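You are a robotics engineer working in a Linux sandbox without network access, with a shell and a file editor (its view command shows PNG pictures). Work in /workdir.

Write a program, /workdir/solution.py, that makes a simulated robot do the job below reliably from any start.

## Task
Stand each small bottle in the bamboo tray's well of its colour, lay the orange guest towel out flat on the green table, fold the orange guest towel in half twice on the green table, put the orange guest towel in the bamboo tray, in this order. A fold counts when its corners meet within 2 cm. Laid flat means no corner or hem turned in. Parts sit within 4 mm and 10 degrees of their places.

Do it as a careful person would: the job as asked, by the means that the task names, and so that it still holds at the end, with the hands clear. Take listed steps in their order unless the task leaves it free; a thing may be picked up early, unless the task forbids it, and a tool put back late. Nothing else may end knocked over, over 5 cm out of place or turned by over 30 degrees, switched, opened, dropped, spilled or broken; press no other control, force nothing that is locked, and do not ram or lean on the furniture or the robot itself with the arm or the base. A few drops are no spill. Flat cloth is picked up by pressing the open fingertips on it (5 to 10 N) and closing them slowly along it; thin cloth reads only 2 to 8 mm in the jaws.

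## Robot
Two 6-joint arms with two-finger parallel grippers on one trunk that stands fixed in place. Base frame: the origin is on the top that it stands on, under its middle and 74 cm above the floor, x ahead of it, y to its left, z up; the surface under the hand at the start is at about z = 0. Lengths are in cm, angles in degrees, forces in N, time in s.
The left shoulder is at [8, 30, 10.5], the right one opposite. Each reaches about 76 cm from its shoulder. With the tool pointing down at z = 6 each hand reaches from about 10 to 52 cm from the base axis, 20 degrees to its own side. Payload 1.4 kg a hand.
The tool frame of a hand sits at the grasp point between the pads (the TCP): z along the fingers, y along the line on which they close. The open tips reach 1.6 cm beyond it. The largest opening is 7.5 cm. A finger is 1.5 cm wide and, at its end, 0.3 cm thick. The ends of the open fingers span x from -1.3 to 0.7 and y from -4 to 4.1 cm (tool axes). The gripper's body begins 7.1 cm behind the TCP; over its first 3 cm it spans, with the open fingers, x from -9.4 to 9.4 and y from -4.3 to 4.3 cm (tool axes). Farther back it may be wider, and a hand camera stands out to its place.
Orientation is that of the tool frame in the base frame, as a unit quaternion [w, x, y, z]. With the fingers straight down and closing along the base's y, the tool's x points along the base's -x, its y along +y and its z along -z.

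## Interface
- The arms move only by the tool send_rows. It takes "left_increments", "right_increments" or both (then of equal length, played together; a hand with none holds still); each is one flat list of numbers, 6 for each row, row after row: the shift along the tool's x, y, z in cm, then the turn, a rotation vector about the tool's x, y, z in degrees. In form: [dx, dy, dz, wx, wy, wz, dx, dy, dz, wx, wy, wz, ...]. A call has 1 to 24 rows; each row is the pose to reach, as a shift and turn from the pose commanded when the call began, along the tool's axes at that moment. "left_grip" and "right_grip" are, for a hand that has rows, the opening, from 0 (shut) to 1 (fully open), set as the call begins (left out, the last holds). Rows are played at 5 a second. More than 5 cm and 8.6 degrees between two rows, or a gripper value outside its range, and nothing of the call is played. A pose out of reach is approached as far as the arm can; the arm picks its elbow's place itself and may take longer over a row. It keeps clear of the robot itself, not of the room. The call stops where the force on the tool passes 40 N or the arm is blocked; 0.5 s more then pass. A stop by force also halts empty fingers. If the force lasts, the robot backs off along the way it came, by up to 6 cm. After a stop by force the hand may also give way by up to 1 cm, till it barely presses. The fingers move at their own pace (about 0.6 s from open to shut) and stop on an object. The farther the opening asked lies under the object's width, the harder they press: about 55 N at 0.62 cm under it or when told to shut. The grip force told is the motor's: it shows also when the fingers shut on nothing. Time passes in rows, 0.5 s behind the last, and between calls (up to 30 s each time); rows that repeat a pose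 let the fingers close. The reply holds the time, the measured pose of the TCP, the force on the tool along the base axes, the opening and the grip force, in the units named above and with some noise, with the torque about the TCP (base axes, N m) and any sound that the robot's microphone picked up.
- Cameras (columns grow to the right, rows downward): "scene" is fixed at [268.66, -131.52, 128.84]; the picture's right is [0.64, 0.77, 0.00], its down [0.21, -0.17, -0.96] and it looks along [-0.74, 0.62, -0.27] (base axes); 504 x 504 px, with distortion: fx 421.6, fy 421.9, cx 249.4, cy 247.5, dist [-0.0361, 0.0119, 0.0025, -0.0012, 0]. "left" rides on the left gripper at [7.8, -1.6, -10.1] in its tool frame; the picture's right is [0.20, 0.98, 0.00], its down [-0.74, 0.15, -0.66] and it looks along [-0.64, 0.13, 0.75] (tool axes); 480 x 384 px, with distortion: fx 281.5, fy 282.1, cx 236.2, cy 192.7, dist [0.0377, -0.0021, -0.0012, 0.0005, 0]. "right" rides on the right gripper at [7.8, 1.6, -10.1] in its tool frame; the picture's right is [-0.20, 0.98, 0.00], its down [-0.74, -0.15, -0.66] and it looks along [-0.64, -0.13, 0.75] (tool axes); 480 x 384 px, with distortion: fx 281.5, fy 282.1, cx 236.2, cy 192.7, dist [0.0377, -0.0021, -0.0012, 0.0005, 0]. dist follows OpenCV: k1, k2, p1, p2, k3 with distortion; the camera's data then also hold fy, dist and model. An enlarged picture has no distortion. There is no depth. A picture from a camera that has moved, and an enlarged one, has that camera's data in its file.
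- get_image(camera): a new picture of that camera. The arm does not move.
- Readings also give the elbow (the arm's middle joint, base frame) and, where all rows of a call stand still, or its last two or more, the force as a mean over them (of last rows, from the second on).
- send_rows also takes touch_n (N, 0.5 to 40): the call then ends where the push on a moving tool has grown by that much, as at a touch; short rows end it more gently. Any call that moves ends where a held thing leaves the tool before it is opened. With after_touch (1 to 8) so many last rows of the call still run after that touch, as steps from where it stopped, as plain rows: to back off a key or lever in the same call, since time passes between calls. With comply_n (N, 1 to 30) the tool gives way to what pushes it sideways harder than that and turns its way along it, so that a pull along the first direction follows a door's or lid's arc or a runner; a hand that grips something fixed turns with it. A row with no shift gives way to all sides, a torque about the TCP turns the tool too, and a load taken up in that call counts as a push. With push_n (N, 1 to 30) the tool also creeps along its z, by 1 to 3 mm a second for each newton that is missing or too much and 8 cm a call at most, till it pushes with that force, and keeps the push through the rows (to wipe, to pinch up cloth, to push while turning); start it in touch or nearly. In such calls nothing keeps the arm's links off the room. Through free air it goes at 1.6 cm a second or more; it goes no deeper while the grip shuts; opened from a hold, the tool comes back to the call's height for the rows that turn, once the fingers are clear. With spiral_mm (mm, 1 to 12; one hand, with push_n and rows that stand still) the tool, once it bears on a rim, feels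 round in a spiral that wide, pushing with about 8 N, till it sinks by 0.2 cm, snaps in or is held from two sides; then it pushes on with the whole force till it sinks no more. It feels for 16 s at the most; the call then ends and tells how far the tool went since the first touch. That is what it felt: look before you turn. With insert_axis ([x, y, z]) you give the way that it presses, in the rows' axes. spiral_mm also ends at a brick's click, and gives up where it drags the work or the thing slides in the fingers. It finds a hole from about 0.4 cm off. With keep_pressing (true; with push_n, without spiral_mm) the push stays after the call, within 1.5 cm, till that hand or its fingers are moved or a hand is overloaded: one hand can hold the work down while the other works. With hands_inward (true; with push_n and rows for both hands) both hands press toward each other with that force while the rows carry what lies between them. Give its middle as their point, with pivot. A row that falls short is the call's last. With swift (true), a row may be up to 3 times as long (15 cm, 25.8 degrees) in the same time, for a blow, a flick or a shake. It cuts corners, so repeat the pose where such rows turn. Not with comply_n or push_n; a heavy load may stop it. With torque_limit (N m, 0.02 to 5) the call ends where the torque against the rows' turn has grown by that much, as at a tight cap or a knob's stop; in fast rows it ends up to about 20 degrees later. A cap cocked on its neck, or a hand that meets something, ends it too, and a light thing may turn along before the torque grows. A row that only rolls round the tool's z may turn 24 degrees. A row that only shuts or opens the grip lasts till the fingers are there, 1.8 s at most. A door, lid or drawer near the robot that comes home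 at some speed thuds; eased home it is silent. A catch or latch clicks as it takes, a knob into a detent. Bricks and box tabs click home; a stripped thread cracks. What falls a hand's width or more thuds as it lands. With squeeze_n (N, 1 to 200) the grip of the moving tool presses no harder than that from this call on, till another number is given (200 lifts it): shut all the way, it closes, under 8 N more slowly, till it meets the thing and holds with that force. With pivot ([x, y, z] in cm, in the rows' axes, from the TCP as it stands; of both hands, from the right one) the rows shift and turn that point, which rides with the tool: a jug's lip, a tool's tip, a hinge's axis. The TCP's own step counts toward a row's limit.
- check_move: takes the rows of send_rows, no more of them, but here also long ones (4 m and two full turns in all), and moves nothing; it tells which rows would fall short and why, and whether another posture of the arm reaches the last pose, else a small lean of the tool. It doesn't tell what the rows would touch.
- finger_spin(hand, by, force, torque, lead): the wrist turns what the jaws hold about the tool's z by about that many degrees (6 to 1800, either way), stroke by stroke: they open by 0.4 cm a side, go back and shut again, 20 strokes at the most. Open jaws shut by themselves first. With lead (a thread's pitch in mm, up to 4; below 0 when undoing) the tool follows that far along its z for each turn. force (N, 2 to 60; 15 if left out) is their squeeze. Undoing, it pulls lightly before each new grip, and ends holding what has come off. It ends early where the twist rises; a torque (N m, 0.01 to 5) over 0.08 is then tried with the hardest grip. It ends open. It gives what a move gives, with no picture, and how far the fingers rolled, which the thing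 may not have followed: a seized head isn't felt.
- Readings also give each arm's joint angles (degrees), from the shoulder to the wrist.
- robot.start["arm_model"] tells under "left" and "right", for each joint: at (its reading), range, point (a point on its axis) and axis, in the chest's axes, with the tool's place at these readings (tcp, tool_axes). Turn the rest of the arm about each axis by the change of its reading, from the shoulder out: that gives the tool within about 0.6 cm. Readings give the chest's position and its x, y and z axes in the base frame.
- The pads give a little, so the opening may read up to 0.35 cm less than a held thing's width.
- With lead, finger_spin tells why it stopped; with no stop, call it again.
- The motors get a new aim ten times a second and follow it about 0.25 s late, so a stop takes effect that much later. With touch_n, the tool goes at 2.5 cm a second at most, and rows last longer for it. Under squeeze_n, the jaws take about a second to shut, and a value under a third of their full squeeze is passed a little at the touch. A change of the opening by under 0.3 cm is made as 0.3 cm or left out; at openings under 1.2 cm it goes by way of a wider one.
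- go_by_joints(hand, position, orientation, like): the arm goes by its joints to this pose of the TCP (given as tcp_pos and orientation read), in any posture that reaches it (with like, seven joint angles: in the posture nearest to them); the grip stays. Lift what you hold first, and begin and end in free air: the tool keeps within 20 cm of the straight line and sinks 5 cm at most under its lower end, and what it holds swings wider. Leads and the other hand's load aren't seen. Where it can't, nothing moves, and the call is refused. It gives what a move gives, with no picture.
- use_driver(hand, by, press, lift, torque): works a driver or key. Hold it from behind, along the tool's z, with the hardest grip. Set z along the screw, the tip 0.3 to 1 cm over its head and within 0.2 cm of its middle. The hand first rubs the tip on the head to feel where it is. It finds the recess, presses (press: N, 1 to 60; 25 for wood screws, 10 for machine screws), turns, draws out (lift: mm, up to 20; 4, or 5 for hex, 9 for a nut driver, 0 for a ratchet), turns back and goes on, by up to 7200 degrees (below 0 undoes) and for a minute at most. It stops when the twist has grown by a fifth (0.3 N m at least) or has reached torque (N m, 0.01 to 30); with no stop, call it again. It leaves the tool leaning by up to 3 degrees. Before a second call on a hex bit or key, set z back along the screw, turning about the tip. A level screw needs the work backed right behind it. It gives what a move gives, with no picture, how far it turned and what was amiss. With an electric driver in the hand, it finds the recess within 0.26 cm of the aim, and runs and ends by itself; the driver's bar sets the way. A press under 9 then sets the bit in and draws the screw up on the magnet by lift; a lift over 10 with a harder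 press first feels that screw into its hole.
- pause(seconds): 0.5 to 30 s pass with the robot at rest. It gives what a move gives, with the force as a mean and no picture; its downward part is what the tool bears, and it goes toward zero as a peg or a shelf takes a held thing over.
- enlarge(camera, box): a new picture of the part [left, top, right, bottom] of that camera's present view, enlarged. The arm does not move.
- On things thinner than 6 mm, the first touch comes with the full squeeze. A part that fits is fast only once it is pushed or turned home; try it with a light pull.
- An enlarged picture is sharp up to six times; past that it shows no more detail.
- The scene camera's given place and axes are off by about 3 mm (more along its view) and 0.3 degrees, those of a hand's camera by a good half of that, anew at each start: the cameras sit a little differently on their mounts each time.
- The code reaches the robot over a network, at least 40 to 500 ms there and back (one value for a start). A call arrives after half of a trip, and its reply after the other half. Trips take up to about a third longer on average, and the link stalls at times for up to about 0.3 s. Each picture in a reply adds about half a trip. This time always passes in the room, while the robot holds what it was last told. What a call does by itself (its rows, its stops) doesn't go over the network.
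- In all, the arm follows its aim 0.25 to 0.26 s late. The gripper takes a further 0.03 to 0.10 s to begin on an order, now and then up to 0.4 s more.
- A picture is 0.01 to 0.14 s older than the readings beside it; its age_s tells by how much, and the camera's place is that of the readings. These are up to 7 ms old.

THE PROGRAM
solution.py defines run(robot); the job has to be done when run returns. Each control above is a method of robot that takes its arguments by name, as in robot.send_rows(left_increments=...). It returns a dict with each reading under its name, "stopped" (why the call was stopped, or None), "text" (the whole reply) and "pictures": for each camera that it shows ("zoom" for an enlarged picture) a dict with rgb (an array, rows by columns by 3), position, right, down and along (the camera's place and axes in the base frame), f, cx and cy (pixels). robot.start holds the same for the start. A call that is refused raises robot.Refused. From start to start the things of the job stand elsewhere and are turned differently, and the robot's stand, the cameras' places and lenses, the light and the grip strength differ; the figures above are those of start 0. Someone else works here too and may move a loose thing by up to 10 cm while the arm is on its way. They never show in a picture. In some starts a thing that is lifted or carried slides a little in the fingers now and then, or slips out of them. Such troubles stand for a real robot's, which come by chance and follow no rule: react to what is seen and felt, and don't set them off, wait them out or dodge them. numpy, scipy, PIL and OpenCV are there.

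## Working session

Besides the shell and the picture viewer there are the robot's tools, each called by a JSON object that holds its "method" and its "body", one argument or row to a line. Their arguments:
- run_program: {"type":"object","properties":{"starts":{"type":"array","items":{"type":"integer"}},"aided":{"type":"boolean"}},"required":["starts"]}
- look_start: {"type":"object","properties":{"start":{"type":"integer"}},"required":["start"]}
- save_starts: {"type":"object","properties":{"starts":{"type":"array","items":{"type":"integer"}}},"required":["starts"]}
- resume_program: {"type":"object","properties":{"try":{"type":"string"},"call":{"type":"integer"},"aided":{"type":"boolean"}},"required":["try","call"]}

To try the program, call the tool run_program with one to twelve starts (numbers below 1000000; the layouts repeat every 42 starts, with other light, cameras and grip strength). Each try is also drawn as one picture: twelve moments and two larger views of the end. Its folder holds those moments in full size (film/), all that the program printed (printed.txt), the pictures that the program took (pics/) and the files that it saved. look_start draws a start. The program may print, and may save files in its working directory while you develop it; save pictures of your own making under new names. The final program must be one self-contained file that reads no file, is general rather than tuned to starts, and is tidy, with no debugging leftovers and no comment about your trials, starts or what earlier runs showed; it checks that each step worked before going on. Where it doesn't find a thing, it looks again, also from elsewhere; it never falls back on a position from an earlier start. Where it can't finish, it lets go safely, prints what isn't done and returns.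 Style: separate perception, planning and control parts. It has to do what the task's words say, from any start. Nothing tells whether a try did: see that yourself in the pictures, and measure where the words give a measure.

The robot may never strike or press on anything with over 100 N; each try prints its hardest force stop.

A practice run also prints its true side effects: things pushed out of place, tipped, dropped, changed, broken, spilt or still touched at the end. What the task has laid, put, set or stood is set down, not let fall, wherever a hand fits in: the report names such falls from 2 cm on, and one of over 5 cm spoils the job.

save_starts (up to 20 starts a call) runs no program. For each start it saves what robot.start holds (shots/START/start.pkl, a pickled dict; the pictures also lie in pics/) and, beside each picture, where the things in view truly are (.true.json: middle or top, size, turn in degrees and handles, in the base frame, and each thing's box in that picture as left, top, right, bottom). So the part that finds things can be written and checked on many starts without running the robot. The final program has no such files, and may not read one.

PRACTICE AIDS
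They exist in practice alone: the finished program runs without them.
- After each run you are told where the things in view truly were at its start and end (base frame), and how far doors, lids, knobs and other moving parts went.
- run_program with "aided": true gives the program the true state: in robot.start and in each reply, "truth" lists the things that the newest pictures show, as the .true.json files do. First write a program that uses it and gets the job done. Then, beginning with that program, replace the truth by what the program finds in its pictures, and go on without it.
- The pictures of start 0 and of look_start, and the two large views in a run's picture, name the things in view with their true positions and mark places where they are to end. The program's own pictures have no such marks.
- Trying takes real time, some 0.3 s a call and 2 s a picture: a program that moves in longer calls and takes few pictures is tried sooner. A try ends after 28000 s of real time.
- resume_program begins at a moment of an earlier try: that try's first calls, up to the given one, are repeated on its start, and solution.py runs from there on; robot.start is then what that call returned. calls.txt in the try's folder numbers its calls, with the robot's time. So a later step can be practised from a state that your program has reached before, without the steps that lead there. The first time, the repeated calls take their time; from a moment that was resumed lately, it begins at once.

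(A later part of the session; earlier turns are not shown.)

```bash
cd /workdir && cat src/10_geometry.py src/24_outline.py
```

```text
"""Stands the bottles in their wells, spreads the towel, folds it twice and puts it in the tray.

Lengths are in cm, angles in degrees, forces in N. The parts are: geometry, perception,
planning, control and the job itself.
"""
import itertools
from dataclasses import dataclass
from typing import Callable

import cv2
import numpy as np
from scipy import ndimage
from scipy.linalg import block_diag
from scipy.optimize import least_squares
from scipy.sparse import csr_matrix
from scipy.sparse.csgraph import dijkstra
from scipy.spatial.transform import Rotation

HANDS = ("left", "right")
SIDE = {"left": 1, "right": -1}
OTHER = {"left": "right", "right": "left"}
UP = np.array([0.0, 0.0, 1.0])

BOTTLE_RADIUS, BOTTLE_HEIGHT, CAP_RADIUS = 1.4, 7.8, 1.1
LABEL_FOOT, LABEL_TOP = 2.6, 4.45
GREY_TRAY_FLOOR = 0.4
TRAY_LENGTH, TRAY_WIDTH, TRAY_TOP, TRAY_FLOOR = 33.6, 21.0, 2.6, 0.6
WELL_RADIUS, RING_RADIUS, WELL_PITCH, WELL_ROW_OFFSET = 1.52, 2.0, 4.1, 14.0
BED_OFFSET = 2.7
TOWEL_WIDTH, TOWEL_LENGTH, TOWEL_THICKNESS = 27.6, 43.5, 0.6


class Setback(Exception):
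    """A step did not work out; the caller may look again and retry."""


# ======================================================================================
# Geometry: rotations, the arms' kinematics and clearances
# ======================================================================================

FINGERS_DOWN = np.diag([-1.0, 1.0, -1.0])
JOINT_LOW = np.array([-148.0, -88.0, 35.0, -88.0, -88.0, -118.0])
JOINT_HIGH = np.array([148.0, 118.0, 175.0, 88.0, 88.0, 118.0])
HOME = np.array([0.0, 24.9, 72.7, 82.3, 0.0, 0.0])
JOINT_SOFTNESS = np.array([0.0, 0.07, 0.06, 0.2, 0.3, 0.0])
ERROR_SPREAD = np.array([0.7, 0.6, 0.6, 3, 2, 4] + [0.12] * 3 + [0.2] * 3 + [0.2] * 3 + [0.4])
SHOULDER_OFFSET, UPPER_ARM, WRIST_DROP = 2.0, 26.4, 7.4
FOREARM = np.array([24.5, 0.0, 6.0])
WRIST_TO_TCP = np.array([-4.4, 0.0, -16.62])
TIP_REACH, FULL_OPENING = 1.6, 7.5


def turn(axis, degrees):
    """Rotation matrices about the x, y or z axis (0, 1, 2) for any array of angles."""
    angle = np.radians(degrees)
    i, j = (axis + 1) % 3, (axis + 2) % 3
    matrix = np.zeros(np.shape(angle) + (3, 3))
    matrix[..., axis, axis] = 1
    matrix[..., i, i] = matrix[..., j, j] = np.cos(angle)
    matrix[..., j, i] = np.sin(angle)
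    matrix[..., i, j] = -np.sin(angle)
    return matrix


def to_rotvec(matrix):
    return Rotation.from_matrix(matrix).as_rotvec(degrees=True)


def from_rotvec(degrees):
    return Rotation.from_rotvec(np.reshape(degrees, (-1, 3)), degrees=True).as_matrix().reshape(np.shape(degrees) + (3,))


def norm(vectors):
    return np.linalg.norm(vectors, axis=-1)


def unit(vectors):
    return vectors / np.maximum(norm(vectors), 1e-9)[..., None]


def heading(vector):
    return np.degrees(np.arctan2(vector[..., 1], vector[..., 0]))


def direction(degrees):
    return np.stack([np.cos(np.radians(degrees)), np.sin(np.radians(degrees))], -1)


def across(vector):
    """The plane vector turned a quarter turn to the left."""
    return np.stack([-vector[..., 1], vector[..., 0]], -1)


def wrap(degrees):
    return (degrees + 180) % 360 - 180


def at_height(points, z):
    points = np.asarray(points, float)[..., :2]
    return np.concatenate([points, np.broadcast_to(z, points.shape[:-1])[..., None]], -1)


def resampled(path, count):
    marks = np.linspace(0, len(path) - 1, count)
    return np.column_stack([np.interp(marks, np.arange(len(path)), values) for values in np.transpose(path)])


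def evenly_spaced(line, count):
    lengths = np.concatenate([[0], np.cumsum(norm(np.diff(line, axis=0)) + 1e-9)])
    return np.column_stack([np.interp(np.linspace(0, lengths[-1], count), lengths, values) for values in line.T])


def tool_axes(yaw, lean=0.0):
    """Tool orientation with level jaws; the camera looks, and the fingers lean, toward yaw."""
    return turn(2, yaw) @ turn(1, -np.asarray(lean, float)) @ FINGERS_DOWN


def tool_reading(readings, hand):
    w, x, y, z = readings[hand + "_orientation"]
    return np.array(readings[hand + "_tcp_pos"], float), Rotation.from_quat([x, y, z, w]).as_matrix()


def picture_axes(picture):
    left, _, right = np.linalg.svd(np.column_stack([picture["right"], picture["down"], picture["along"]]))
    return left @ right


@dataclass
class Site:
    """A place on the table with a heading."""
    centre: np.ndarray
    yaw: float

    def point(self, ahead, left, z=0.0):
        along = direction(self.yaw)
        return at_height(self.centre + np.multiply.outer(ahead, along) + np.multiply.outer(left, across(along)), z)

    def local(self, points):
        along = direction(self.yaw)
        return (points[..., :2] - self.centre) @ np.column_stack([along, across(along)])


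@dataclass
class Block:
    """An upright obstacle on the table, given by its height and the level distance from it."""
    height: float
    side_distance: Callable

    def distance(self, points):
        beside, above = self.side_distance(points), points[..., 2] - self.height
        return np.hypot(np.maximum(beside, 0), np.maximum(above, 0)) + np.minimum(np.maximum(beside, above), 0)

    def without(self, other, margin):
        """This block, less what lies within a margin of another."""
        return Block(self.height, lambda points: np.maximum(self.side_distance(points), margin - other.side_distance(points)))


@dataclass
class Bottle:
    """The middle of a bottle's foot and its axis: in the base frame, or in that of the hand that holds it."""
    foot: np.ndarray
    axis: np.ndarray

    def point(self, height):
        return self.foot + np.multiply.outer(height, self.axis)

    @property
    def cap(self):
        return self.point(BOTTLE_HEIGHT)

    @property
    def stands(self):
        return self.axis[2] > 0.95

    def block(self):
        spine = self.point(np.linspace(0, BOTTLE_HEIGHT, 1 if self.stands else 7))[:, :2]
        height = self.cap[2] if self.stands else max(self.foot[2], self.cap[2]) + BOTTLE_RADIUS
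        return Block(height, lambda points: norm(points[..., None, :2] - spine).min(axis=-1) - BOTTLE_RADIUS)


def bottle_under(cap):
    return Bottle(cap - BOTTLE_HEIGHT * UP, UP)


MAST = np.array([[0, 0, 1, 7.0]] + [[-0.16 * z, 0, z, 4.0] for z in range(6, 60, 5)] + [[-9, 0, 63, 7.0]])


def sphere_gap(first, second):
    """Least gap between two sets of spheres (x, y, z, radius), for each leading index."""
    first, second = first[..., :, None, :], second[..., None, :, :]
    return (norm(first[..., :3] - second[..., :3]) - first[..., 3] - second[..., 3]).min(axis=(-2, -1))


class Arm:
    """One arm's kinematics. Joints: swing, shoulder, elbow, wrist pitch, wrist lean, roll.

    The true angles differ from the motors' readings by offsets and by a sag under gravity, which
    the readings make up for in the home posture only, and the camera sits a little off its
    stated place. The calibration estimates these errors.
    """

    def __init__(self, hand, start):
        self.hand = hand
        self.side = SIDE[hand]
        self.base = np.array([6.0, 30.0 * self.side, 10.5])
        self.set_errors(np.zeros(len(ERROR_SPREAD)))
        place, axes = tool_reading(start, hand)
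        picture = start["pictures"][hand]
        self.camera_place = (picture["position"] - place) @ axes
        self.camera_axes = axes.T @ picture_axes(picture)

    def set_errors(self, errors):
        """Takes the errors in units of ERROR_SPREAD."""
        self.errors = errors
        self.offsets, shift, self.mount_shift, self.mount_turn, sag = np.split(errors * ERROR_SPREAD, [6, 9, 12, 15])
        self.softness = JOINT_SOFTNESS * (1 + sag)
        self.shift = shift + self.read_pose(HOME)[0] - self.read_pose(HOME + self.deflection(HOME))[0]

    def deflection(self, joints):
        """True angles less readings."""
        upper, fore, hand = np.moveaxis(np.radians(np.cumsum(joints[..., 1:4], -1) - [0, 90, 180]), -1, 0)
        wrist = -1.5 * np.sin(hand)
        elbow = wrist + 5.3 * np.cos(fore) + 1.5 * np.sin(fore)
        lean = -0.7 * np.sin(np.radians(joints[..., 4])) * np.cos(hand)
        torques = np.stack([0 * hand, elbow + 8.8 * np.sin(upper), elbow, wrist, lean, 0 * hand], -1)
        return self.offsets + self.softness * torques

    def true_links(self, joints):
        return [(place + self.shift, axes) for place, axes in self.links(joints + self.deflection(joints))]

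    def links(self, angles):
        """Places and orientations along the arm, from the shoulder to the TCP."""
        angles = np.asarray(angles, float)
        swing = turn(2, angles[..., 0])
        upper = swing @ turn(1, angles[..., 1])
        fore = upper @ turn(1, angles[..., 2] - 90)
        wrist = fore @ turn(1, angles[..., 3] - 90)
        hand = wrist @ turn(0, angles[..., 4]) @ turn(2, angles[..., 5])
        shoulder = self.base + SHOULDER_OFFSET * swing[..., 0]
        elbow = shoulder + UPPER_ARM * upper[..., 2]
        pitch = elbow + fore @ FOREARM
        centre = pitch - WRIST_DROP * wrist[..., 2]
        return [(shoulder, upper), (elbow, fore), (centre, wrist), (centre + hand @ WRIST_TO_TCP, hand @ FINGERS_DOWN)]

    def read_pose(self, joints):
        """The TCP's pose as the robot reckons it."""
        return self.links(joints)[-1]

    def pose(self, joints):
        """The TCP's true pose at these joint readings."""
        return self.true_links(joints)[-1]

    def camera(self, joints):
        place, axes = self.pose(joints)
        return (place + axes @ (self.camera_place + self.mount_shift),
                axes @ from_rotvec(self.mount_turn) @ self.camera_axes)

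    def picture_joints(self, picture):
        axes = picture_axes(picture) @ self.camera_axes.T
        return self.read_joints(picture["position"] - axes @ self.camera_place, axes)

    def read_joints(self, place, axes):
        """Inverse of read_pose; out of reach, the elbow comes out beyond its range."""
        hand = axes @ FINGERS_DOWN
        centre = place - hand @ WRIST_TO_TCP - self.base
        swing = heading(centre)
        local = turn(2, -swing) @ hand
        pitch = np.arctan2(local[..., 0, 2], local[..., 2, 2])
        lean = -np.arcsin(np.clip(local[..., 1, 2], -1, 1))
        roll = np.arctan2(local[..., 1, 0], local[..., 1, 1])
        out = norm(centre[..., :2]) - SHOULDER_OFFSET + WRIST_DROP * np.sin(pitch)
        up = centre[..., 2] + WRIST_DROP * np.cos(pitch)
        fore = norm(FOREARM)
        cosine = (out ** 2 + up ** 2 - UPPER_ARM ** 2 - fore ** 2) / (2 * UPPER_ARM * fore)
        bend = np.arccos(np.clip(cosine, -1, 1))
        shoulder = np.arctan2(out, up) - np.arctan2(fore * np.sin(bend), UPPER_ARM + fore * np.cos(bend))
        elbow = bend + np.arctan2(FOREARM[2], FOREARM[0]) - np.maximum(cosine - 1, 0)
        rest = np.stack([shoulder, elbow, pitch + np.pi - shoulder - elbow, lean, roll], -1)
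        return np.concatenate([swing[..., None], np.degrees(rest)], -1)

    def solve(self, place, axes):
        """Joint readings at which the TCP truly has this pose."""
        angles = self.read_joints(place - self.shift, axes)
        return angles - self.deflection(angles - self.offsets)

    def reach(self, place, axes):
        """Like solve, but the fingers lean away from the shoulder as far as the joints need."""
        place = np.asarray(place, float)
        outward = turn(2, heading(place - self.base))
        leans = turn(1, -np.arange(0.0, 120.0)).reshape((-1,) + (1,) * (place.ndim - 1) + (3, 3))
        joints = self.solve(place, outward @ leans @ np.swapaxes(outward, -1, -2) @ axes)
        least = np.minimum(self.joint_margin(joints), 2).argmax(axis=0)
        return np.take_along_axis(joints, least[None, ..., None], 0)[0]

    @staticmethod
    def joint_margin(joints):
        return np.minimum(joints - JOINT_LOW, JOINT_HIGH - joints).min(axis=-1)

    def spheres(self, joints, opening=FULL_OPENING, load=()):
        """Spheres covering the arm's links, its wrist and its hand with a load (tool frame)."""
        shoulder, elbow, wrist, tool = self.true_links(joints)
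        jaw = opening / 2
        fingers = [[x, sign * (jaw + y), z, radius] for sign in (-1, 1) for x, y, z, radius in (
            (-0.2, 0.1, 1.0, 0.6), (-0.6, 0.4, -0.8, 1.0), (-1.4, 0.7, -3.2, 1.8),
            (-4.6, 0.3, -4.6, 1.6), (-8.0, 0.0, -5.4, 1.5))]
        body = [[-4.4, 0, -9.0, 4.8], [-4.4, 0, -13.0, 3.3], [3.0, -self.side, -11.0, 1.0], [*self.camera_place, 2.2]]

        def carried(frame, local):
            local = np.array(local, float)
            centres = frame[0][..., None, :] + local[:, :3] @ np.swapaxes(frame[1], -1, -2)
            return at_radius(centres, local[:, 3])

        post = carried(shoulder, [[0, 0, z, radius] for z, radius in ((0, 4.9), (5, 3.5), (10, 3.5), (15, 3.5), (20, 4.2), (28.5, 7.6))])
        foot = np.array([[0, 0, 4.0, 5.4], [0, 6.5, 1, 5.9], [0, -6.5, 1, 5.9]]) + [*self.base[:2], 0, 0]
        foot = np.broadcast_to(foot, post.shape[:-2] + foot.shape)
        fore = carried(elbow, [[x, 0, 5.6, radius] for x, radius in ((0, 3.5), (6, 5.2), (12, 3.6), (18.5, 3.6), (24.3, 4.6))])
        motors = carried(wrist, [[0, 0, 2.5, 3.8], [6.5, 0, 0, 3.7]])
        return np.concatenate([foot, post, fore], -2), motors, carried(tool, fingers + body + list(load))

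    def all_spheres(self, joints, opening=FULL_OPENING):
        return np.concatenate(self.spheres(joints, opening), -2)

    def clearance(self, joints, blocks=(), neighbour=None, opening=FULL_OPENING, load=(), floor=0.0):
        """Least gap to the arm itself, the mast, the other arm's spheres, blocks and a floor."""
        links, motors, hand = self.spheres(joints, opening, load)
        front = np.concatenate([motors, hand], -2)
        moving = np.concatenate([links[..., 5:, :], front], -2)
        gaps = [sphere_gap(hand, links), sphere_gap(motors, links[..., :9, :]), sphere_gap(moving, MAST),
                (front[..., 2] - front[..., 3]).min(-1) - floor,
                ((self.links(joints)[2][0] - self.base)[..., :2] * direction(joints[..., 0])).sum(-1) - 4]
        if neighbour is not None:
            gaps.append(sphere_gap(moving, neighbour) - 1.0)
        gaps += [(block.distance(front) - front[..., 3]).min(-1) for block in blocks]
        return np.min(gaps, axis=0)


def at_radius(centres, radii):
    return np.concatenate([centres, np.broadcast_to(radii, centres.shape[:-1])[..., None]], -1)




FINE_STEP = 0.2
FINE_CELLS = MAP_ORIGIN + np.moveaxis(np.indices((375, 841)), 0, -1) * FINE_STEP


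@dataclass
class Corner:
    """A corner of the outline: its edges' directions, how far they run straight, and how unlike the cloth's own it is."""
    tip: np.ndarray
    edges: np.ndarray
    runs: np.ndarray
    doubt: float


@dataclass
class Sheet(Site):
    """A rectangle of cloth: its size along and across its heading, and its corners by (end, side), each 1 or -1."""
    size: np.ndarray
    corners: dict
    raggedness: float

    def measures(self, length, width, tolerance):
        """Is it a neat rectangle of this size?"""
        tips = np.array([corner.tip for corner in self.corners.values()]).reshape(2, 2, 2)
        errors = np.concatenate([norm(tips[0] - tips[1]) - length, norm(tips[:, 0] - tips[:, 1]) - width])
        return np.abs(errors).max() < tolerance and self.raggedness < tolerance


def ideal_sheet(centre, yaw, size):
    frame, axes = Site(centre, yaw), direction(yaw + np.array([0, 90]))
    corners = {key: Corner(frame.point(*np.multiply(key, size) / 2)[:2], -np.array(key)[:, None] * axes, np.array(size), 0.0)
               for key in itertools.product((1, -1), repeat=2)}
    return Sheet(centre, yaw, np.array(size), corners, 0.0)


def fit_line(points):
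    """A point on the line, its direction from the first point to the last, and the points' scatter."""
    middle = points.mean(axis=0)
    _, spreads, axes = np.linalg.svd(points - middle, full_matrices=False)
    return middle, axes[0] * np.sign(axes[0] @ (points[-1] - points[0])), spreads[1] / np.sqrt(len(points))


def straight_run(points):
    """How far a line of points stays near its chord."""
    offsets = points - points[0]
    for end in range(len(points) - 1, 0, -2):
        if np.abs(offsets[:end] @ across(unit(offsets[end]))).max() < 0.5 + end * FINE_STEP / 40:
            return norm(offsets[end])
    return 0.0


class Outline:
    """The towel's shape from above: what some view shows as cloth and none as the table or the tray."""

    def __init__(self, views, table, layers=1):
        self.views, self.layers = views, layers
        levels = [at_height(FINE_CELLS, TOWEL_THICKNESS * (layer - 0.5)) for layer in {1, min(layers, 2)}]
        cloth = np.max([view.sample(view.mask("towel"), levels[0]) for view in views], axis=0) > 0.5
        ground = np.max([view.sample(view.mask("ground") + view.mask("bamboo"), cells) for view in views for cells in levels], axis=0) > 0.5
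        self.mask = ndimage.binary_fill_holes(largest_part(opened(cloth & ~ground & (table.inside(FINE_CELLS) > -2), 1)))
        self.area = self.mask.sum() * FINE_STEP ** 2
        if self.area < 40:
            raise Setback("the towel is not to be seen")
        self.outside = distance_from(self.mask, FINE_STEP)
        self.from_ground = distance_from(ground, FINE_STEP)
        border = max(cv2.findContours(self.mask.astype(np.uint8), cv2.RETR_EXTERNAL, cv2.CHAIN_APPROX_NONE)[0], key=len)
        border = ndimage.gaussian_filter1d(MAP_ORIGIN + border[:, 0, ::-1] * FINE_STEP, 1.0, axis=0, mode="wrap")
        self.border = evenly_spaced(border, int(norm(np.diff(border, axis=0)).sum() / FINE_STEP))
        self.hidden = self.border[self.from_ground(self.border) > 1.0]
        self.corners = sorted(self.find_corners(), key=lambda corner: corner.doubt)

    def find_corners(self, span=15):
        before, after = np.roll(self.border, span, axis=0), np.roll(self.border, -span, axis=0)
        pointedness = (unit(before - self.border) * unit(after - self.border)).sum(axis=1)
        peaks = pointedness == ndimage.maximum_filter1d(pointedness, span + 2, mode="wrap")
        for index in np.flatnonzero(peaks & (pointedness > -0.72) & (self.outside((before + after) / 2) < 0)):
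            sides = [self.border[(index + sign * np.arange(260)) % len(self.border)] for sign in (-1, 1)]
            middles, edges, scatters = map(np.array, zip(*(fit_line(side[4:22]) for side in sides)))
            apex = middles[0] + edges[0] * np.linalg.lstsq(edges.T, middles[1] - middles[0], rcond=None)[0][0]
            bluntness = norm(apex - self.border[index])
            unseen = np.mean([self.from_ground(side[:22]) > 0.7 for side in sides])
            doubt = abs(np.degrees(np.arcsin(edges[0] @ edges[1]))) / 12 + max(bluntness - 0.3, 0) / 0.3 + scatters.sum() / 0.15 + 4 * unseen
            yield Corner(apex if bluntness < 0.7 else self.border[index], edges, np.array([straight_run(side) for side in sides]), doubt)

    def sheet(self, yaw):
        """The rectangle that fits the outline, headed within 45 degrees of a yaw."""
        centre, _, tilt = cv2.minAreaRect(self.border.astype(np.float32))
        frame = Site(np.array(centre), yaw + wrap(4 * (tilt - yaw)) / 4)
        corners = {}
        for key in itertools.product((1, -1), repeat=2):
            furthest = self.border[(frame.local(self.border) @ key).argmax()]
            edges = -np.array(key)[:, None] * direction(frame.yaw + np.array([0, 90]))
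            corners[key] = min(self.corners + [Corner(furthest, edges, np.zeros(2), 9.0)],
                               key=lambda corner: 5 * norm(corner.tip - furthest) + corner.doubt)
        tips = np.array([corner.tip for corner in corners.values()])
        along, sideways = np.transpose(list(corners)) @ tips / 2
        polygon = tips[[0, 1, 3, 2]].astype(np.float32)
        raggedness = max(abs(cv2.pointPolygonTest(polygon, point, True)) for point in self.border[::3].tolist())
        return Sheet(tips.mean(axis=0), heading(along - across(sideways)), norm(np.array([along, sideways])), corners, raggedness)

    def border_near(self, point):
        distances = norm(self.border - point[:2])
        return self.border[distances < distances.min() + 4.0][::2]

    def shift_to(self, later, point, guess, reach):
        """How far the border round a point has moved in a later outline."""
        shifts = plane_grid(guess, reach, FINE_STEP / 2, 0).reshape(-1, 3)[:, :2]
        moved = shifts[:, None] + self.border_near(point)
        misfits = np.minimum(np.abs(later.outside(moved)) + np.maximum(later.from_ground(moved) - 0.8, 0), 1).mean(axis=1)
        best = (misfits + 0.15 * norm(shifts - guess) / reach).argmin()
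        if not misfits[best] < 0.55:
            raise Setback("the towel is not where it was")
        return shifts[best]
```

```bash
cd /workdir && cat src/40_control.py src/45_skills.py src/30_planning.py src/22_map.py
```

```text
# ======================================================================================
# Control: paths played as rows, touching, gripping
# ======================================================================================

ROW_TURN, ROWS_PER_CALL = 7.2, 24
FAST, SLOW = 4.0, 1.5


class Motion:
    """Drives the arms in true poses, through their calibrated models."""

    def __init__(self, robot):
        self.robot = robot
        self.readings = robot.start
        self.arms = {hand: Arm(hand, robot.start) for hand in HANDS}

    def joints(self, hand):
        return self.arms[hand].read_joints(*tool_reading(self.readings, hand))

    def pose(self, hand):
        return self.arms[hand].pose(self.joints(hand))

    def width(self, hand):
        return self.readings[hand + "_width"]

    def force(self, hand):
        return np.array(self.readings.get(hand + "_mean force") or self.readings[hand + "_wrist_force"])

    def play(self, rows, grips=None, **options):
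        """Plays up to 24 rows of joints a hand, from where the hands are; False if it was stopped."""
        for hand, joints in rows.items():
            origin, frame = tool_reading(self.readings, hand)
            places, axes = self.arms[hand].read_pose(joints)
            steps = np.hstack([(places - origin) @ frame, to_rotvec(frame.T @ axes)])
            options[hand + "_increments"] = steps.ravel().tolist()
        for hand, opening in (grips or {}).items():
            options[hand + "_grip"] = float(np.clip(opening / FULL_OPENING, 0, 1))
        try:
            self.readings = self.robot.send_rows(**options)
        except self.robot.Refused as refusal:
            raise Setback(f"a move was refused: {refusal}") from None
        return not self.readings["stopped"]

    def follow(self, paths, pace=FAST, grips=None, **options):
        """Follows finely sampled joint paths together, at `pace` cm a row at most."""
        paths = {hand: resampled(path, 6 * len(path)) for hand, path in paths.items()}
        efforts = []
        for hand, path in paths.items():
            places, axes = self.arms[hand].read_pose(path)
            turns = norm(to_rotvec(np.swapaxes(axes[:-1], -1, -2) @ axes[1:]))
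            efforts.append(np.maximum(norm(np.diff(places, axis=0)) / pace, turns / ROW_TURN))
        progress = np.concatenate([[0], np.cumsum(np.max(efforts, axis=0) + 1e-9)])
        reached = 0.0
        while reached < progress[-1]:
            last = self.call_end(paths, progress, reached)
            count = int(np.ceil(last - reached)) + 2
            speeds = np.minimum(np.minimum(np.arange(1, count + 1), np.arange(count, 0, -1)), 3)
            marks = reached + np.cumsum([0, *speeds]) / speeds.sum() * (last - reached)
            rows = {}
            for hand, path in paths.items():
                joints = np.column_stack([np.interp(marks, progress, joint) for joint in path.T])
                rows[hand] = (joints + np.linspace(1, 0, count + 1)[:, None] ** 2 * (self.joints(hand) - joints[0]))[1:]
            if not self.play(rows, grips, **options):
                return False
            if any(norm(self.pose(hand)[0] - self.arms[hand].pose(joints[-1])[0]) > 3.5 for hand, joints in rows.items()):
                got = marks[1 + sum(joint_distance(joints, self.joints(hand)) for hand, joints in rows.items()).argmin()]
                if not reached + 1 < got < last:
                    return False
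                last = got
            reached = last
        return True

    def call_end(self, paths, progress, reached):
        """How far along the paths one call may go. The robot keeps each arm clear of where the other stood as it began."""
        end, then = progress[-1], np.searchsorted(progress, reached)
        if len(paths) == 2:
            first, second = (self.arms[hand].all_spheres(path[then:], self.width(hand)) for hand, path in paths.items())
            gaps = np.minimum(sphere_gap(first, second[0]), sphere_gap(first[0], second))
            tight = (gaps < np.minimum(1.5, sphere_gap(first, second) - 0.7)) & (progress[then:] > reached + 0.5)
            end = min(progress[then:][tight], default=end)
        calls = 1 + int((end - reached) / (ROWS_PER_CALL - 2))
        return end if calls == 1 else reached + (end - reached) / calls

    def line(self, hand, waypoints):
        """The joint path straight through (place, axes) waypoints; axes of None are kept."""
        place, axes = self.pose(hand)
        share = np.linspace(0, 1, 25)[1:, None]
        places, frames = [place[None]], [axes[None]]
        for goal, goal_axes in waypoints:
            goal_axes = axes if goal_axes is None else goal_axes
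            places.append(place + share * (goal - place))
            frames.append(axes @ from_rotvec(share * to_rotvec(axes.T @ goal_axes)))
            place, axes = goal, goal_axes
        return self.arms[hand].reach(np.concatenate(places), np.concatenate(frames))

    def glide(self, waypoints, pace=FAST, grips=None, **options):
        return self.follow({hand: self.line(hand, way) for hand, way in waypoints.items()}, pace, grips, **options)

    def shift(self, shifts, pace=SLOW, grips=None, **options):
        return self.glide({hand: [(self.pose(hand)[0] + by, None)] for hand, by in shifts.items()},
                          pace, grips, **options)

    def hold_still(self, hands, rows=3, grips=None, **options):
        return self.play({hand: np.tile(self.joints(hand), (rows, 1)) for hand in hands}, grips, **options)

    def set_jaws(self, grips, rows=3, **options):
        return self.hold_still(grips, rows, grips, **options)

    def settle(self, hand, place, axes, within=0.07):
        """Creeps up on a pose until the readings agree with it or something resists; gives the miss."""
        for _ in range(4):
            if norm(self.pose(hand)[0] - place) < within or norm(self.force(hand)) > 7:
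                break
            self.glide({hand: [(place, axes)]}, SLOW)
        return norm(self.pose(hand)[0] - place)


class Skills(Motion):
    """Moves that need a plan: travelling, looking, reaching down."""

    def __init__(self, robot):
        super().__init__(robot)
        self.cameras = {hand: Camera(self.arms[hand], robot.start["pictures"][hand]) for hand in HANDS}
        self.random = np.random.default_rng(0)

    def body(self, hand):
        return self.arms[hand].all_spheres(self.joints(hand), self.width(hand))

    def clearance(self, hand, floor=TRAVEL_FLOOR, **more):
        neighbour = self.body(OTHER[hand])
        return lambda joints: self.arms[hand].clearance(joints, neighbour=neighbour, floor=floor, **more)

    def rise(self, hand, height=HOVER):
        place = self.pose(hand)[0]
        if place[2] < height - 1:
            self.glide({hand: [(at_height(place, height), None)]})

    def travel(self, hand, goal, opening=None):
        """Takes an empty hand over everything on the table to a posture."""
        self.rise(hand)
        path = plan_travel(self.joints(hand), goal, self.clearance(hand), self.random)
        moved = self.follow({hand: path}, grips=None if opening is None else {hand: opening})
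        if not moved or joint_distance(self.joints(hand), goal) > 15:
            raise Setback(f"the {hand} arm was stopped on its way")

    def park(self, hand):
        """Draws an arm back to its own side."""
        try:
            self.travel(hand, parked(hand), FULL_OPENING)
        except Setback:
            self.unfold(hand)
            self.travel(hand, parked(hand), FULL_OPENING)

    def unfold(self, hand):
        """Frees an arm that has come too close to the robot: up, and away from its shoulder."""
        arm, joints = self.arms[hand], self.joints(hand)
        tries = joints + self.random.normal(size=(300, 6)) * 12
        tries = tries[(arm.joint_margin(tries) > 2) & (arm.pose(tries)[0][:, 2] > self.pose(hand)[0][2])]
        gaps = self.clearance(hand, 0.0)(np.linspace(joints, tries, 5)[1:]).sum(axis=0)
        if len(tries):
            self.follow({hand: np.linspace(joints, tries[gaps.argmax()], 12)}, SLOW)

    def snap(self, hand):
        return View(self.cameras[hand], self.robot.get_image(camera=hand)["pictures"][hand])

    def view_from(self, hand, joints):
        self.travel(hand, joints, FULL_OPENING)
        self.hold_still([hand], 1)
        return self.snap(hand)

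    def viewpoints(self, hand, targets, distances, steepness):
        """Postures to look from, with what each shows of the targets and how finely."""
        arm = self.arms[hand]
        joints = view_candidates(arm, targets, distances, steepness, self.clearance(hand), self.random)
        shown = visibility(self.cameras[hand], joints, targets, hiding=self.body(OTHER[hand]))
        return joints, shown, sharpness(arm, joints, targets)

# ======================================================================================
# Planning: where to look from and how to get there
# ======================================================================================

TRAVEL_FLOOR, TRAVEL_GAP, HOVER = 9.0, 2.0, 13.0
PARKED = np.array([0.0, -5.0, 95.0, 80.0, 0.0, 0.0])
LOADED_SHOULDER = -25.0
JOINT_COST = np.array([1.5, 1.5, 1.2, 1.0, 1.0, 0.7])


def nearest_hand(place):
    return "left" if place[1] > 0 else "right"


def parked(hand):
    return PARKED + [25 * SIDE[hand], 0, 0, 0, 0, 0]


def joint_distance(first, second):
    return norm((first - second) * JOINT_COST)


def plan_travel(start, goal, clearance, random):
    """A joint path that keeps clear; near its ends the gap may be as small as it is there."""
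    ends = np.array([start, goal])
    end_gaps = clearance(ends)

    def is_clear(joints):
        needed = np.minimum((end_gaps - 0.3 + 0.03 * joint_distance(joints[:, None], ends)).min(axis=1), TRAVEL_GAP)
        return clearance(joints) >= needed

    share = random.uniform(size=(400, 2, 1))
    nodes = start + share[:, 0] * (goal - start)
    nodes[:, 1:4] += share[:, 1] * (PARKED - nodes)[:, 1:4]
    nodes = np.clip(nodes + random.normal(size=(400, 6)) * np.linspace(2, 40, 400)[:, None], JOINT_LOW + 3, JOINT_HIGH - 3)
    nodes = np.vstack([ends, nodes[is_clear(nodes)][::2]])
    costs = joint_distance(nodes[:, None], nodes) + 5
    for _ in range(1500):
        previous = dijkstra(costs, indices=1, return_predecessors=True)[1]
        if previous[0] < 0:
            break
        route = [0]
        while route[-1] != 1:
            route.append(previous[route[-1]])
        legs = [np.linspace(nodes[a], nodes[b], 3 + int(costs[a, b] / 4)) for a, b in zip(route, route[1:])]
        blocked = [(a, b) for a, b, leg in zip(route, route[1:], legs) if not is_clear(leg).all()]
        if not blocked:
            return np.vstack(legs)
        for a, b in blocked:
            costs[a, b] = costs[b, a] = np.inf
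    raise Setback("no clear way for the arm")


def view_candidates(arm, targets, distances, steepness, clearance, random, count=30000):
    """Postures that aim the camera at the targets from above, at least `steepness` degrees steep."""
    targets = np.atleast_2d(targets)
    low, high = random.uniform(size=(2, count, 1)) ** 2 * 0.5
    aims = targets.mean(axis=0) + (low + high) * (targets[random.integers(len(targets), size=count)] - targets.mean(axis=0))
    slants = np.degrees(np.arccos(random.uniform(np.sin(np.radians(steepness)), 1, count)))
    sight = turn(2, random.uniform(0, 360, count)) @ turn(1, 180 - slants) @ turn(2, random.uniform(0, 360, count))
    places = aims - sight[..., 2] * random.uniform(*distances, (count, 1))
    cameras = sight @ turn(1, random.uniform(-25, 25, count)) @ turn(0, random.uniform(-26, 12, count))
    axes = cameras @ arm.camera_axes.T
    joints = arm.solve(places - axes @ arm.camera_place, axes)
    joints = joints[(arm.joint_margin(joints) > 5) & (joints[:, 1] > LOADED_SHOULDER)][:2500]
    return joints[clearance(joints) > TRAVEL_GAP][:900]


def visibility(camera, joints, targets, opening=FULL_OPENING, hiding=None):
    """For each posture and target: is it inside the picture, with no finger or sphere before it?"""
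    arm = camera.arm
    places, axes = arm.camera(joints)
    pixels = camera.project((places[:, None], axes), targets)
    shown = ((pixels > 14) & (pixels < [PICTURE_SIZE[0] - 14, 285])).all(axis=-1)
    spheres = arm.spheres(joints, opening)[2][:, :10]
    if hiding is not None:
        spheres = np.concatenate([spheres, np.broadcast_to(hiding, (len(joints),) + hiding.shape)], axis=1)
    rays, centres = targets - places[:, None], spheres[..., :3] - places[:, None]
    along = unit(rays) @ np.swapaxes(centres, 1, 2)
    hidden = (norm(centres)[:, None] ** 2 - along ** 2 < (spheres[:, None, :, 3] + 0.25) ** 2) & (along > 0)
    return shown & ~(hidden & (along < norm(rays)[..., None])).any(axis=-1)


def sharpness(arm, joints, targets):
    """For each posture and target, how finely the table shows there; 1 is straight down from 30 cm."""
    rays = arm.camera(joints)[0][:, None] - targets
    return 30 * rays[..., 2] / norm(rays) ** 2


def diverse(joints, count, start):
    """Postures that differ from each other as much as possible, in a short order."""
    chosen = [int(joint_distance(joints, start).argmin())]
    while len(chosen) < min(count, len(joints)):
        chosen.append(int(norm((joints[:, None] - joints[chosen]) / joints.std(axis=0)).min(axis=1).argmax()))
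    tour = [chosen.pop(0)]
    while chosen:
        tour.append(chosen.pop(int(joint_distance(joints[chosen], joints[tour[-1]]).argmin())))
    return joints[tour]


MAP_STEP, MAP_ORIGIN = 0.5, np.array([-6.0, -84.0])
MAP_CELLS = at_height(MAP_ORIGIN + np.moveaxis(np.indices((150, 345)), 0, -1) * MAP_STEP, 0)


def round_kernel(radius):
    return cv2.getStructuringElement(cv2.MORPH_ELLIPSE, (2 * radius + 1, 2 * radius + 1))


def closed(mask, radius):
    return cv2.morphologyEx(mask.astype(np.uint8), cv2.MORPH_CLOSE, round_kernel(radius)) > 0


def opened(mask, radius):
    return cv2.morphologyEx(mask.astype(np.uint8), cv2.MORPH_OPEN, round_kernel(radius)) > 0


def largest_part(mask):
    labels, count = ndimage.label(mask)
    return labels == 1 + np.bincount(labels.ravel())[1:].argmax() if count else mask


def distance_from(mask, step=MAP_STEP):
    """A function that gives the level distance of points from the marked cells; negative inside."""
    field = np.full(mask.shape, 99.0)
    if mask.any():
        field = (ndimage.distance_transform_edt(~mask) - ndimage.distance_transform_edt(mask) + mask - 0.5) * step

    def lookup(points):
        cells = (np.asarray(points)[..., :2] - MAP_ORIGIN) / step
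        return ndimage.map_coordinates(field, cells.reshape(-1, 2).T, order=1, mode="nearest").reshape(cells.shape[:-1])

    return lookup


class TableMap:
    """The table from above: what is bare, what the towel covers and where other things stand."""

    def __init__(self, views):
        bare, seen = np.zeros((2,) + MAP_CELLS.shape[:2], bool)
        towel, bamboo = np.zeros((2,) + bare.shape)
        for view in views:
            rays = view.pose[0] - MAP_CELLS
            steep = rays[..., 2] / norm(rays) > 0.45
            bare |= steep & (view.sample(view.mask("table"), MAP_CELLS) > 0.9)
            seen |= steep & (view.sample(view.lit, MAP_CELLS) > 0.9)
            towel += steep * view.sample(view.mask("towel"), MAP_CELLS)
            bamboo += steep * view.sample(view.mask("bamboo"), MAP_CELLS)
        self.towel = largest_part(opened((towel > 0.5 + bamboo) & ~bare, 2))
        free = closed(opened(closed(bare | self.towel, 2), 4), 2)
        top = np.zeros(free.shape, np.uint8)
        cv2.fillConvexPoly(top, cv2.convexHull(cv2.findNonZero(free.astype(np.uint8))), 1)
        self.room = distance_from(~free)
        self.inside = distance_from(top == 0)
        self.clutter = Block(TRAY_TOP, distance_from(opened((top > 0) & ~free, 2)))
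        self.heap = Block(7.0, distance_from(self.towel))
        self.unseen = MAP_CELLS[(top > 0) & ~free & ~seen]


class Tray:
    """The bamboo tray, placed by its row of wells; `along` points from the wells to the bed."""

    def __init__(self, wells, views):
        self.wells = dict(wells)
        places = np.array(list(wells.values()))[:, :2]
        middle = places.mean(axis=0)
        sides = np.outer([1, -1], across(np.linalg.svd(places - middle)[2][0]))
        probes = at_height(middle + sides[:, None] * np.arange(5, 25)[:, None], TRAY_FLOOR)
        self.along = sides[sum(view.sample(view.mask("bamboo"), probes).sum(axis=1) for view in views).argmax()]
        self.centre = middle + WELL_ROW_OFFSET * self.along
        self.bed = self.centre + BED_OFFSET * self.along
        self.block = Block(TRAY_TOP, self.side_distance)

    def local(self, points):
        return (points[..., :2] - self.centre) @ np.column_stack([self.along, across(self.along)])

    def side_distance(self, points):
        beyond = np.abs(self.local(points)) - [TRAY_LENGTH / 2, TRAY_WIDTH / 2]
        return norm(np.maximum(beyond, 0)) + np.minimum(beyond.max(axis=-1), 0)


def looks_bare(view, spot):
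    points = plane_grid(spot, 2.5, 0.5, 0)
    return view.sample(view.mask("towel") + view.mask("bamboo") / 5, points).mean() < 0.08


def fit_plane_move(pairs):
    """The turn and shift on which most (before, after) pairs of points agree, as a function, or None."""
    def fitted(before, after):
        before, after = before @ [1, 1j], after @ [1, 1j]
        twist = np.exp(1j * np.angle(np.sum((after - after.mean()) * np.conj(before - before.mean()))))

        def move(points):
            moved = (points[..., :2] @ [1, 1j] - before.mean()) * twist + after.mean()
            return np.stack([moved.real, moved.imag], -1)

        return move

    votes = [norm(fitted(*np.stack(two, 1))(pairs[:, 0]) - pairs[:, 1]) < 0.5
             for two in itertools.combinations(pairs, 2) if norm(two[0][0] - two[1][0]) > 6]
    agreed = pairs[max(votes, key=np.sum, default=np.zeros(len(pairs), bool))]
    return fitted(agreed[:, 0], agreed[:, 1]) if len(agreed) > 3 else None
```

```bash
cd /workdir && cat exp/common.py exp/tw.py exp/e23.py exp/e22.py
```

```text
# ---------------- dev helpers
import time,pickle,os,sys
np.set_printoptions(precision=2,suppress=True,linewidth=170)
class Dev:
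    def __init__(s,robot,m=None):
        s.r=robot;s.t0=time.time();s.truth=robot.start.get('truth')
        if 'left' not in robot.start.get('pictures',{}) or 'right' not in robot.start.get('pictures',{}):
            P={}
            for h in HANDS: r=robot.get_image(camera=h);P[h]=r['pictures'][h]
            robot.start=dict(robot.pause(seconds=0.5));robot.start['pictures']=P
        s.m=m or Motion(robot)
    def say(s,tag,*hands):
        l=s.m.readings
        for h in hands or HANDS:
            p,R=s.m.pose(h);print(f"{tag} {h[0]} t={l['clock']:.0f} p={p} z={R[:,2]} F={s.m.force(h)} w={l[h+'_width']} g={l[h+'_grip_force']} {l['stopped'] or ''}",flush=True)
    def zoom(s,c=(33,0,8),half=36):
        k=s.sc=getattr(s,'sc',None) or s.r.start['pictures'].get('scene') or s.r.get_image(camera='scene')['pictures']['scene']
        X=np.array([k['right'],k['down'],k['along']])@(np.array(c)-k['position']);u=X[:2]/X[2]*k['f']+[k['cx'],k['cy']];r=half/X[2]*k['f']
        r=s.r.enlarge(camera='scene',box=[int(v) for v in np.clip([u[0]-r,u[1]-r,u[0]+r,u[1]+r],0,503)])
        if r.get('truth'): s.truth=r['truth']
    def pic(s,h):
        r=s.r.get_image(camera=h)
        if r.get('truth'): s.truth=r['truth']
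        return r['pictures'][h]
    def towel(s,tag='',**kw):
        s.zoom(**kw)
        for o in s.truth or []:
            if 'towel' in o['name']:
                C=np.array(o['own_corners']);print(tag,'TOWEL',o['own_corners'],'top',o['top_z'],'open',o['lies_open'],'edges',norm(C-np.roll(C,-1,0)),flush=True);return C
    def goq(s,goals):
        s.m.follow({h:np.linspace(s.m.joints(h),q,40) for h,q in goals.items()})
    def pinch(s,T,opening=3.5,push=7,look=False,above=4):
        """T: hand -> (xy, axes)"""
        m=s.m
        m.glide({h:[(at_height(p,2+above),R)] for h,(p,R) in T.items()},grips={h:opening for h in T})
        m.shift({h:-UP*(above-1.5) for h in T});s.say('near',*T)
        m.hold_still(T,10,push_n=push);s.say('push',*T)
        if look:[s.pic(h) for h in T]
        m.set_jaws({h:0 for h in T},6,push_n=push);s.say('shut',*T)
REST=np.array([0,-5,95,85,0,0.])
class Tap:
    def __init__(s,r): s.r=r;s.log=[];s.start=r.start;s.Refused=r.Refused;s.n=0;s.truth=None;s.trace=[]
    def __getattr__(s,n):
        f=getattr(s.r,n)
        def g(**k):
            r=f(**k);s.n+=1
            if r.get('truth'): s.truth=r['truth']
            if n=='get_image' and k['camera']!='scene': s.log.append((k['camera'],{'pictures':r['pictures'],'truth':r.get('truth'),'n':s.n}))
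            if 'clock' in r: s.trace.append((s.n,n,k,{a:b for a,b in r.items() if a not in('pictures','truth','text')}))
            if r.get('stopped') and 'sank and' not in r['stopped']: print('STOPPED',s.n,r['stopped'][:90])
            return r
        return g
    def save(s): pickle.dump((dict(s.start),s.log),open('log.pkl','wb'));pickle.dump(s.trace,open('trace.pkl','wb'))

def save_state(k,sc,name='state.pkl'):
    pickle.dump(dict(errors={h:k.arms[h].errors for h in HANDS},wells=sc.tray.wells,along=sc.tray.along,bottles={c:(b.foot,b.axis) for c,b in sc.bottles.items()}),open(name,'wb'))
def restore(robot,run):
    """Skills and Scene of an earlier run, for a resumed program"""
    start,log=pickle.load(open(f'/workdir/runs/{run}/log.pkl','rb'));st=pickle.load(open(f'/workdir/runs/{run}/state.pkl','rb'))
    now=robot.pause(seconds=0.5);robot.start=start;k=Skills(robot);k.readings=now
    for h in HANDS:k.arms[h].set_errors(st['errors'][h])
    sc=Scene(k);scan=[View(k.cameras[h],r['pictures'][h]) for h,r in log[:10]]
    sc.table=TableMap(scan);sc.tray=Tray(st['wells'],scan);sc.tray.__init__(st['wells'],scan);sc.bottles={c:Bottle(*b) for c,b in st['bottles'].items()}
    save_state(k,sc);return k,sc
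def guarded(f):
    def run(robot):
        import traceback
        robot=Tap(robot)
        try: f(robot)
        except Exception as e: print('FAILED',robot.n,repr(e),[f'{t.name}:{t.lineno}' for t in traceback.extract_tb(e.__traceback__)][1:])
        finally: robot.save()
    return run

import glob
A=np.array
CAL={17:'021_start17',26:'021_start26',32:'021_start32',14:'023_start14',1:'023_start1',39:'023_start39',3:'020_start3',8:'020_start8'}
def boot(robot,n=None):
    """Skills, Scene, Dev with a calibration saved earlier for the same start (n: for resumed programs)"""
    if n is None:
        for n,run in CAL.items():
            st=pickle.load(open(f'/workdir/shots/{n}/start.pkl','rb'))
            if norm(A(st['pictures']['scene']['position'])-robot.start['pictures']['scene']['position'])<0.01: break
        else: raise Exception('no calibration')
    k,sc=restore(robot,CAL[n]);d=Dev(robot,k);d.n=n
    return k,sc,d
def over(k,h,c,dist=(38,55),spread=(22,15)):
    T=at_height(A(c)[:2]+np.mgrid[-1:2,-1:2].reshape(2,-1).T*spread,0)
    J,shown,f=k.viewpoints(h,T,dist,55)
    return k.view_from(h,J[(shown.sum(1)+f.min(1)*2-joint_distance(J,k.joints(h))/300).argmax()])
def grab(k,d,T,opening=3.5,push=7,look=False):
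    """T: hand -> (xy, yaw)"""
    P={}
    for h,(p,yaw) in T.items():
        arm=k.arms[h];q=arm.reach(at_height(p,3.0),tool_axes(yaw));R=arm.pose(q)[1]
        if k.pose(h)[0][2]>9 and norm(k.pose(h)[0][:2]-p[:2])>8: k.travel(h,arm.reach(at_height(p,HOVER),R),opening)
        P[h]=(p,R)
    d.pinch(P,opening,push,look,above=5)
def draw(o,name,marks=(),site=None):
    c=o.border.mean(0);g=plane_grid(c,32,.125,.3)[::-1,::-1]
    best=max(o.views,key=lambda v:v.sample(v.mask('towel'),at_height(FINE_CELLS[o.mask][::50],.3)).sum())
    im=np.ascontiguousarray((np.clip(best.sample(best.image,g),0,1)*255).astype(np.uint8))
    px=lambda p:np.round(np.stack([(c[1]+32-A(p)[...,1])*8,(c[0]+32-A(p)[...,0])*8],-1)).astype(np.int32)
    for p in px(o.border[::3]):
        if 0<=p.min() and p.max()<513: im[p[1],p[0]]=(0,0,255)
    for q in o.corners[:8]:
        cv2.circle(im,tuple(px(q.tip).tolist()),4,(255,255,255),1);cv2.putText(im,f'{q.doubt:.1f} {q.runs[0]:.0f}/{q.runs[1]:.0f}',tuple((px(q.tip)+[5,-4]).tolist()),0,.4,(255,255,255),1)
    for i,p in enumerate(marks): cv2.putText(im,str(i),tuple((px(p)+[-4,4]).tolist()),0,.45,(0,0,0),2)
    if site: cv2.polylines(im,[px(site.point(A([22,22,-22,-22]),A([14.5,-14.5,-14.5,14.5])))],True,(0,255,255),1)
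    os.makedirs('pics',exist_ok=True);cv2.imwrite(f'pics/o_{name}.png',im[...,::-1])
def corners(robot):
    for o in robot.truth or []:
        if 'towel' in o['name']: return A(o['own_corners']),o
    return np.zeros((4,3)),dict(lies_open=0,top_z=0)
def show(robot,W,tag):
    C,o=corners(robot);draw(W.outline,f'{robot.n:03d}_{tag}',C,W.site)
    print(tag,'n',robot.n,'C',C.tolist(),'open',o['lies_open'],'top',o['top_z'],'area',round(W.outline.area),flush=True);return C
SITES={17:(A([36.,0]),0),14:(A([36,-5.]),0),3:(A([36.,0]),0),8:(A([36.,-1]),0),1:(A([36.,-2]),3),26:(A([35.,-4]),0),32:(A([39.,-18]),-3),39:(A([35.,15]),0)}
def wboot(robot,n=None):
    k,sc,d=boot(robot,n);W=TowelWork(k,sc);sc.bottles.update({c+'2':Bottle(at_height(w,TRAY_FLOOR),UP) for c,w in sc.tray.wells.items()});W.site=Site(*SITES[d.n]);return k,sc,d,W
def nearest(o,p): return min(o.corners,key=lambda c:norm(c.tip-A(p)[:2]))
def both(d): [d.pic(h) for h in HANDS]

def sheet_line(W,yaw=None):
    S=W.outline.sheet(W.site.yaw if yaw is None else yaw);print('  sheet',S.centre,round(S.yaw,1),S.size,[(c.tip.round(1).tolist(),round(float(c.doubt),1)) for c in S.corners.values()],'rag',round(S.raggedness,1),flush=True);return S
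def trace_work(W,d,zoom=True,pics=False,cy=None):
    """prints after takes, carries and releases"""
    k=W.skills
    def wrapm(name,after):
        f=getattr(W,name)
        def g(*a,**kw):
            r=None
            try: r=f(*a,**kw);return r
            finally: after(r)
        setattr(W,name,g)
    def st(tag): print(' ',tag,d.r.n,*(f"{h[0]} {W.tips(h).round(1)} w{k.width(h)}" for h in W.held),flush=True)
    def tw(tag):
        if zoom: d.towel('   '+tag,c=(34,W.site.centre[1] if cy is None else cy,6),half=24)
    def shut(r):
        st('shut')
        if pics:[d.pic(h) for h in W.held]
    wrapm('shut',shut);wrapm('shift_seen',lambda r:print('  shift',r));wrapm('tension',lambda r:print('  T',round(W.span(),1),np.round(r,1),end=''))
    if zoom: wrapm('carry',lambda r:(st('carry'),tw('')))
    wrapm('let_go',lambda r:tw('open'))

def hook(W,name,after,before=None):
    f=getattr(W,name)
    def g(*a,**kw):
        if before: before(*a,**kw)
        r=f(*a,**kw);after(r);return r
    setattr(W,name,g)
def trace_spread(robot,W,d,verbose=False):
    k=W.skills;st={'C':np.zeros((4,3)),'stage':0}
    def looked(o):
        C,t=corners(robot);st['C']=C;st['open']=t['lies_open'];draw(W.outline,f'{robot.n:03d}',C,W.site)
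    def reviewed(stage):
        C=st['C'];o=W.outline;S=o.sheet(W.site.yaw);was=st['stage'];st['stage']=stage
        print(f" n{robot.n} t{k.readings['clock']:.0f} S{was}>{stage} {st['open']} sz {S.size.round(1)} rag {S.raggedness:.1f}",end='')
        if was:
            L=S.local(C);i=np.argsort(C[:,2]+10*(L[:,1]>0)*(was==1));D=norm(C[:,None,:2]-C[:,:2])
            print(f' yaw {S.yaw:.0f} C',np.c_[L[i]-(L[i[0]] if was>1 else 0),C[i,2]].round(1).tolist(),'d',np.sort(D,1)[:,1].max().round(1) if was==1 else D.max().round(1),end='')
            d.zoom(c=(*S.centre,2),half=17)
        print(flush=True)
    def chosen(G):
        print(' ',*(f"c{norm(st['C'][:,:2]-p.point).argmin()}+{norm(st['C'][:,:2]-p.point).min():.0f}" for h,(p,q) in G.items()),end=' ')
    def stretched(span):
        print(f'span {span:.1f}',end='')
        if verbose: d.zoom(c=(42,W.site.centre[1],22),half=32)
    def folded(fold,grips):
        print(f'  fold side {W.side} pull {fold.pull:.1f} near',min(HANDS,key=lambda h:fold.pinches[h].point[0])[0],end=' ')
    def shifted(s):
        if st['stage']: print(s.round(1),end='')
    hook(W,'look',looked);hook(W,'review',reviewed);hook(W,'choose_corners',chosen);hook(W,'stretch',stretched);hook(W,'fold',lambda r:0,folded);hook(W,'shift_seen',shifted)
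    hook(W,'prepare',lambda r:print('site',W.site.centre,W.site.yaw));hook(W,'shut',lambda r:print('w',*(k.width(h) for h in W.held),end=' '))

def which(robot):
    k=robot.get_image(camera='scene')['pictures']['scene']
    for n in CAL:
        st=pickle.load(open(f'/workdir/shots/{n}/start.pkl','rb'))
        if norm(A(st['pictures']['scene']['position'])-k['position'])<0.01: return n
def snapper(robot,W,d,S):
    def snap(tag,hands=None):
        hands=list(W.held) if hands is None else hands
        C,_=corners(robot);c=np.mean([W.tips(h) for h in hands],0) if hands else C.mean(0)
        d.zoom(c=at_height(c,max(c[2]-8,3)),half=22);C,o=corners(robot)
        f=lambda P:' '.join('(%.1f %.1f %.1f)'%(*S.local(p),p[2]) for p in P)
        print(f'   {tag} {robot.n} C',f(C),'|',f([W.tips(h) for h in hands]),'d %.1f'%norm(C[:,None,:2]-C[:,:2]).max(),o['lies_open'],flush=True)
    return snap
def stow2(W,snap,off=0.0):
    sheet,tray=W.sheet(),W.scene.tray;k=W.skills
    along=direction(sheet.yaw);bed=Site(tray.bed,heading(tray.along))
    pinch=Pinch((sheet.corners[1,1].tip+sheet.corners[1,-1].tip)/2-W.side*off*across(along),-along,4)
    drop=21.5-pinch.flap;y=-W.side*off
    parts=([at_height(pinch.point-along*8,14),at_height(pinch.point-along*16,drop+4),at_height(pinch.point-along*14,drop+12),bed.point(-10,y,drop+12)],
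           [bed.point(-10,y,drop+3)],[bed.point(-10+.24*drop,y,.94*drop+.6),bed.point(-10+.41*drop,y,.83*drop+.6),bed.point(4,y,6),bed.point(11.3-pinch.flap,y,TRAY_FLOOR+2)])
    turned=wrap(bed.yaw-sheet.yaw)
    hand,grips=W.choose_carrier(pinch,parts,turned);print(hand,yaw_and_slant(k.arms[hand].pose(grips[hand][1])[1]))
    snap('pre');W.take(grips);snap('taken')
    W.carry({hand:parts[0]},2,turned);W.carry({hand:parts[1]},1.5);snap('hang');W.carry({hand:parts[2]},1.5);snap('down');W.let_go(tray.along);snap('open',[hand])
@guarded
def run(robot):
    k,sc,d,W=wboot(robot,1);hook(W,'shut',lambda r:print('w',*(k.width(h) for h in W.held),end=' '))
    W.site=Site(A([36,-2.5]),0);W.side=1
    W.expected=ideal_sheet(A([28,-11.]),-2,SHEET_SIZES[3]),4
    print(W.review(2));S=W.sheet();print(S.centre,S.size)
    stow2(W,snapper(robot,W,d,S))
def which(robot):
    k=robot.get_image(camera='scene')['pictures']['scene']
    for n in CAL:
        st=pickle.load(open(f'/workdir/shots/{n}/start.pkl','rb'))
        if norm(A(st['pictures']['scene']['position'])-k['position'])<0.01: return n
def phases(robot,W,d):
    k=W.skills;st={}
    def snap(tag):
        S=st['S'];d.zoom(c=(*W.expected[0].centre,4),half=24);C,_=corners(robot)
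        f=lambda P:' '.join('(%.1f %.1f %.1f)'%(*S.local(p),p[2]) for p in P)
        print(f'   {tag} {robot.n} C',f(C),'|',f([W.tips(h) for h in st['h']]),flush=True)
    def begin(grips,**kw): st['S']=W.sheet();st['h']=list(grips);snap('pre  ');print('   pinch',*(st['S'].local(p.point).round(1) for p,q in grips.values()),*(yaw_and_slant(k.arms[h].pose(q)[1]).round() for h,(p,q) in grips.items()))
    hook(W,'take',lambda r:snap('taken'),begin);hook(W,'carry',lambda r:snap('carry'));hook(W,'let_go',lambda r:snap('open '))
@guarded
def run(robot):
    k,sc,d,W=wboot(robot,which(robot));trace_spread(robot,W,d);phases(robot,W,d)
    W.site=Site(*{1:(A([36,-2.5]),0),8:(A([36,-1.5]),0),3:(A([36.5,0]),0),14:(A([37.5,-4.5]),0),26:(A([33.5,-1.5]),0),17:(A([35,0.]),0)}[d.n])
    W.expected=ideal_sheet(W.site.centre,W.site.yaw,SHEET_SIZES[1]),1
    stage=W.review(0)
    for step in (W.halve,W.quarter,W.stow):
        step();stage=W.review(stage)
    print('DONE')
```

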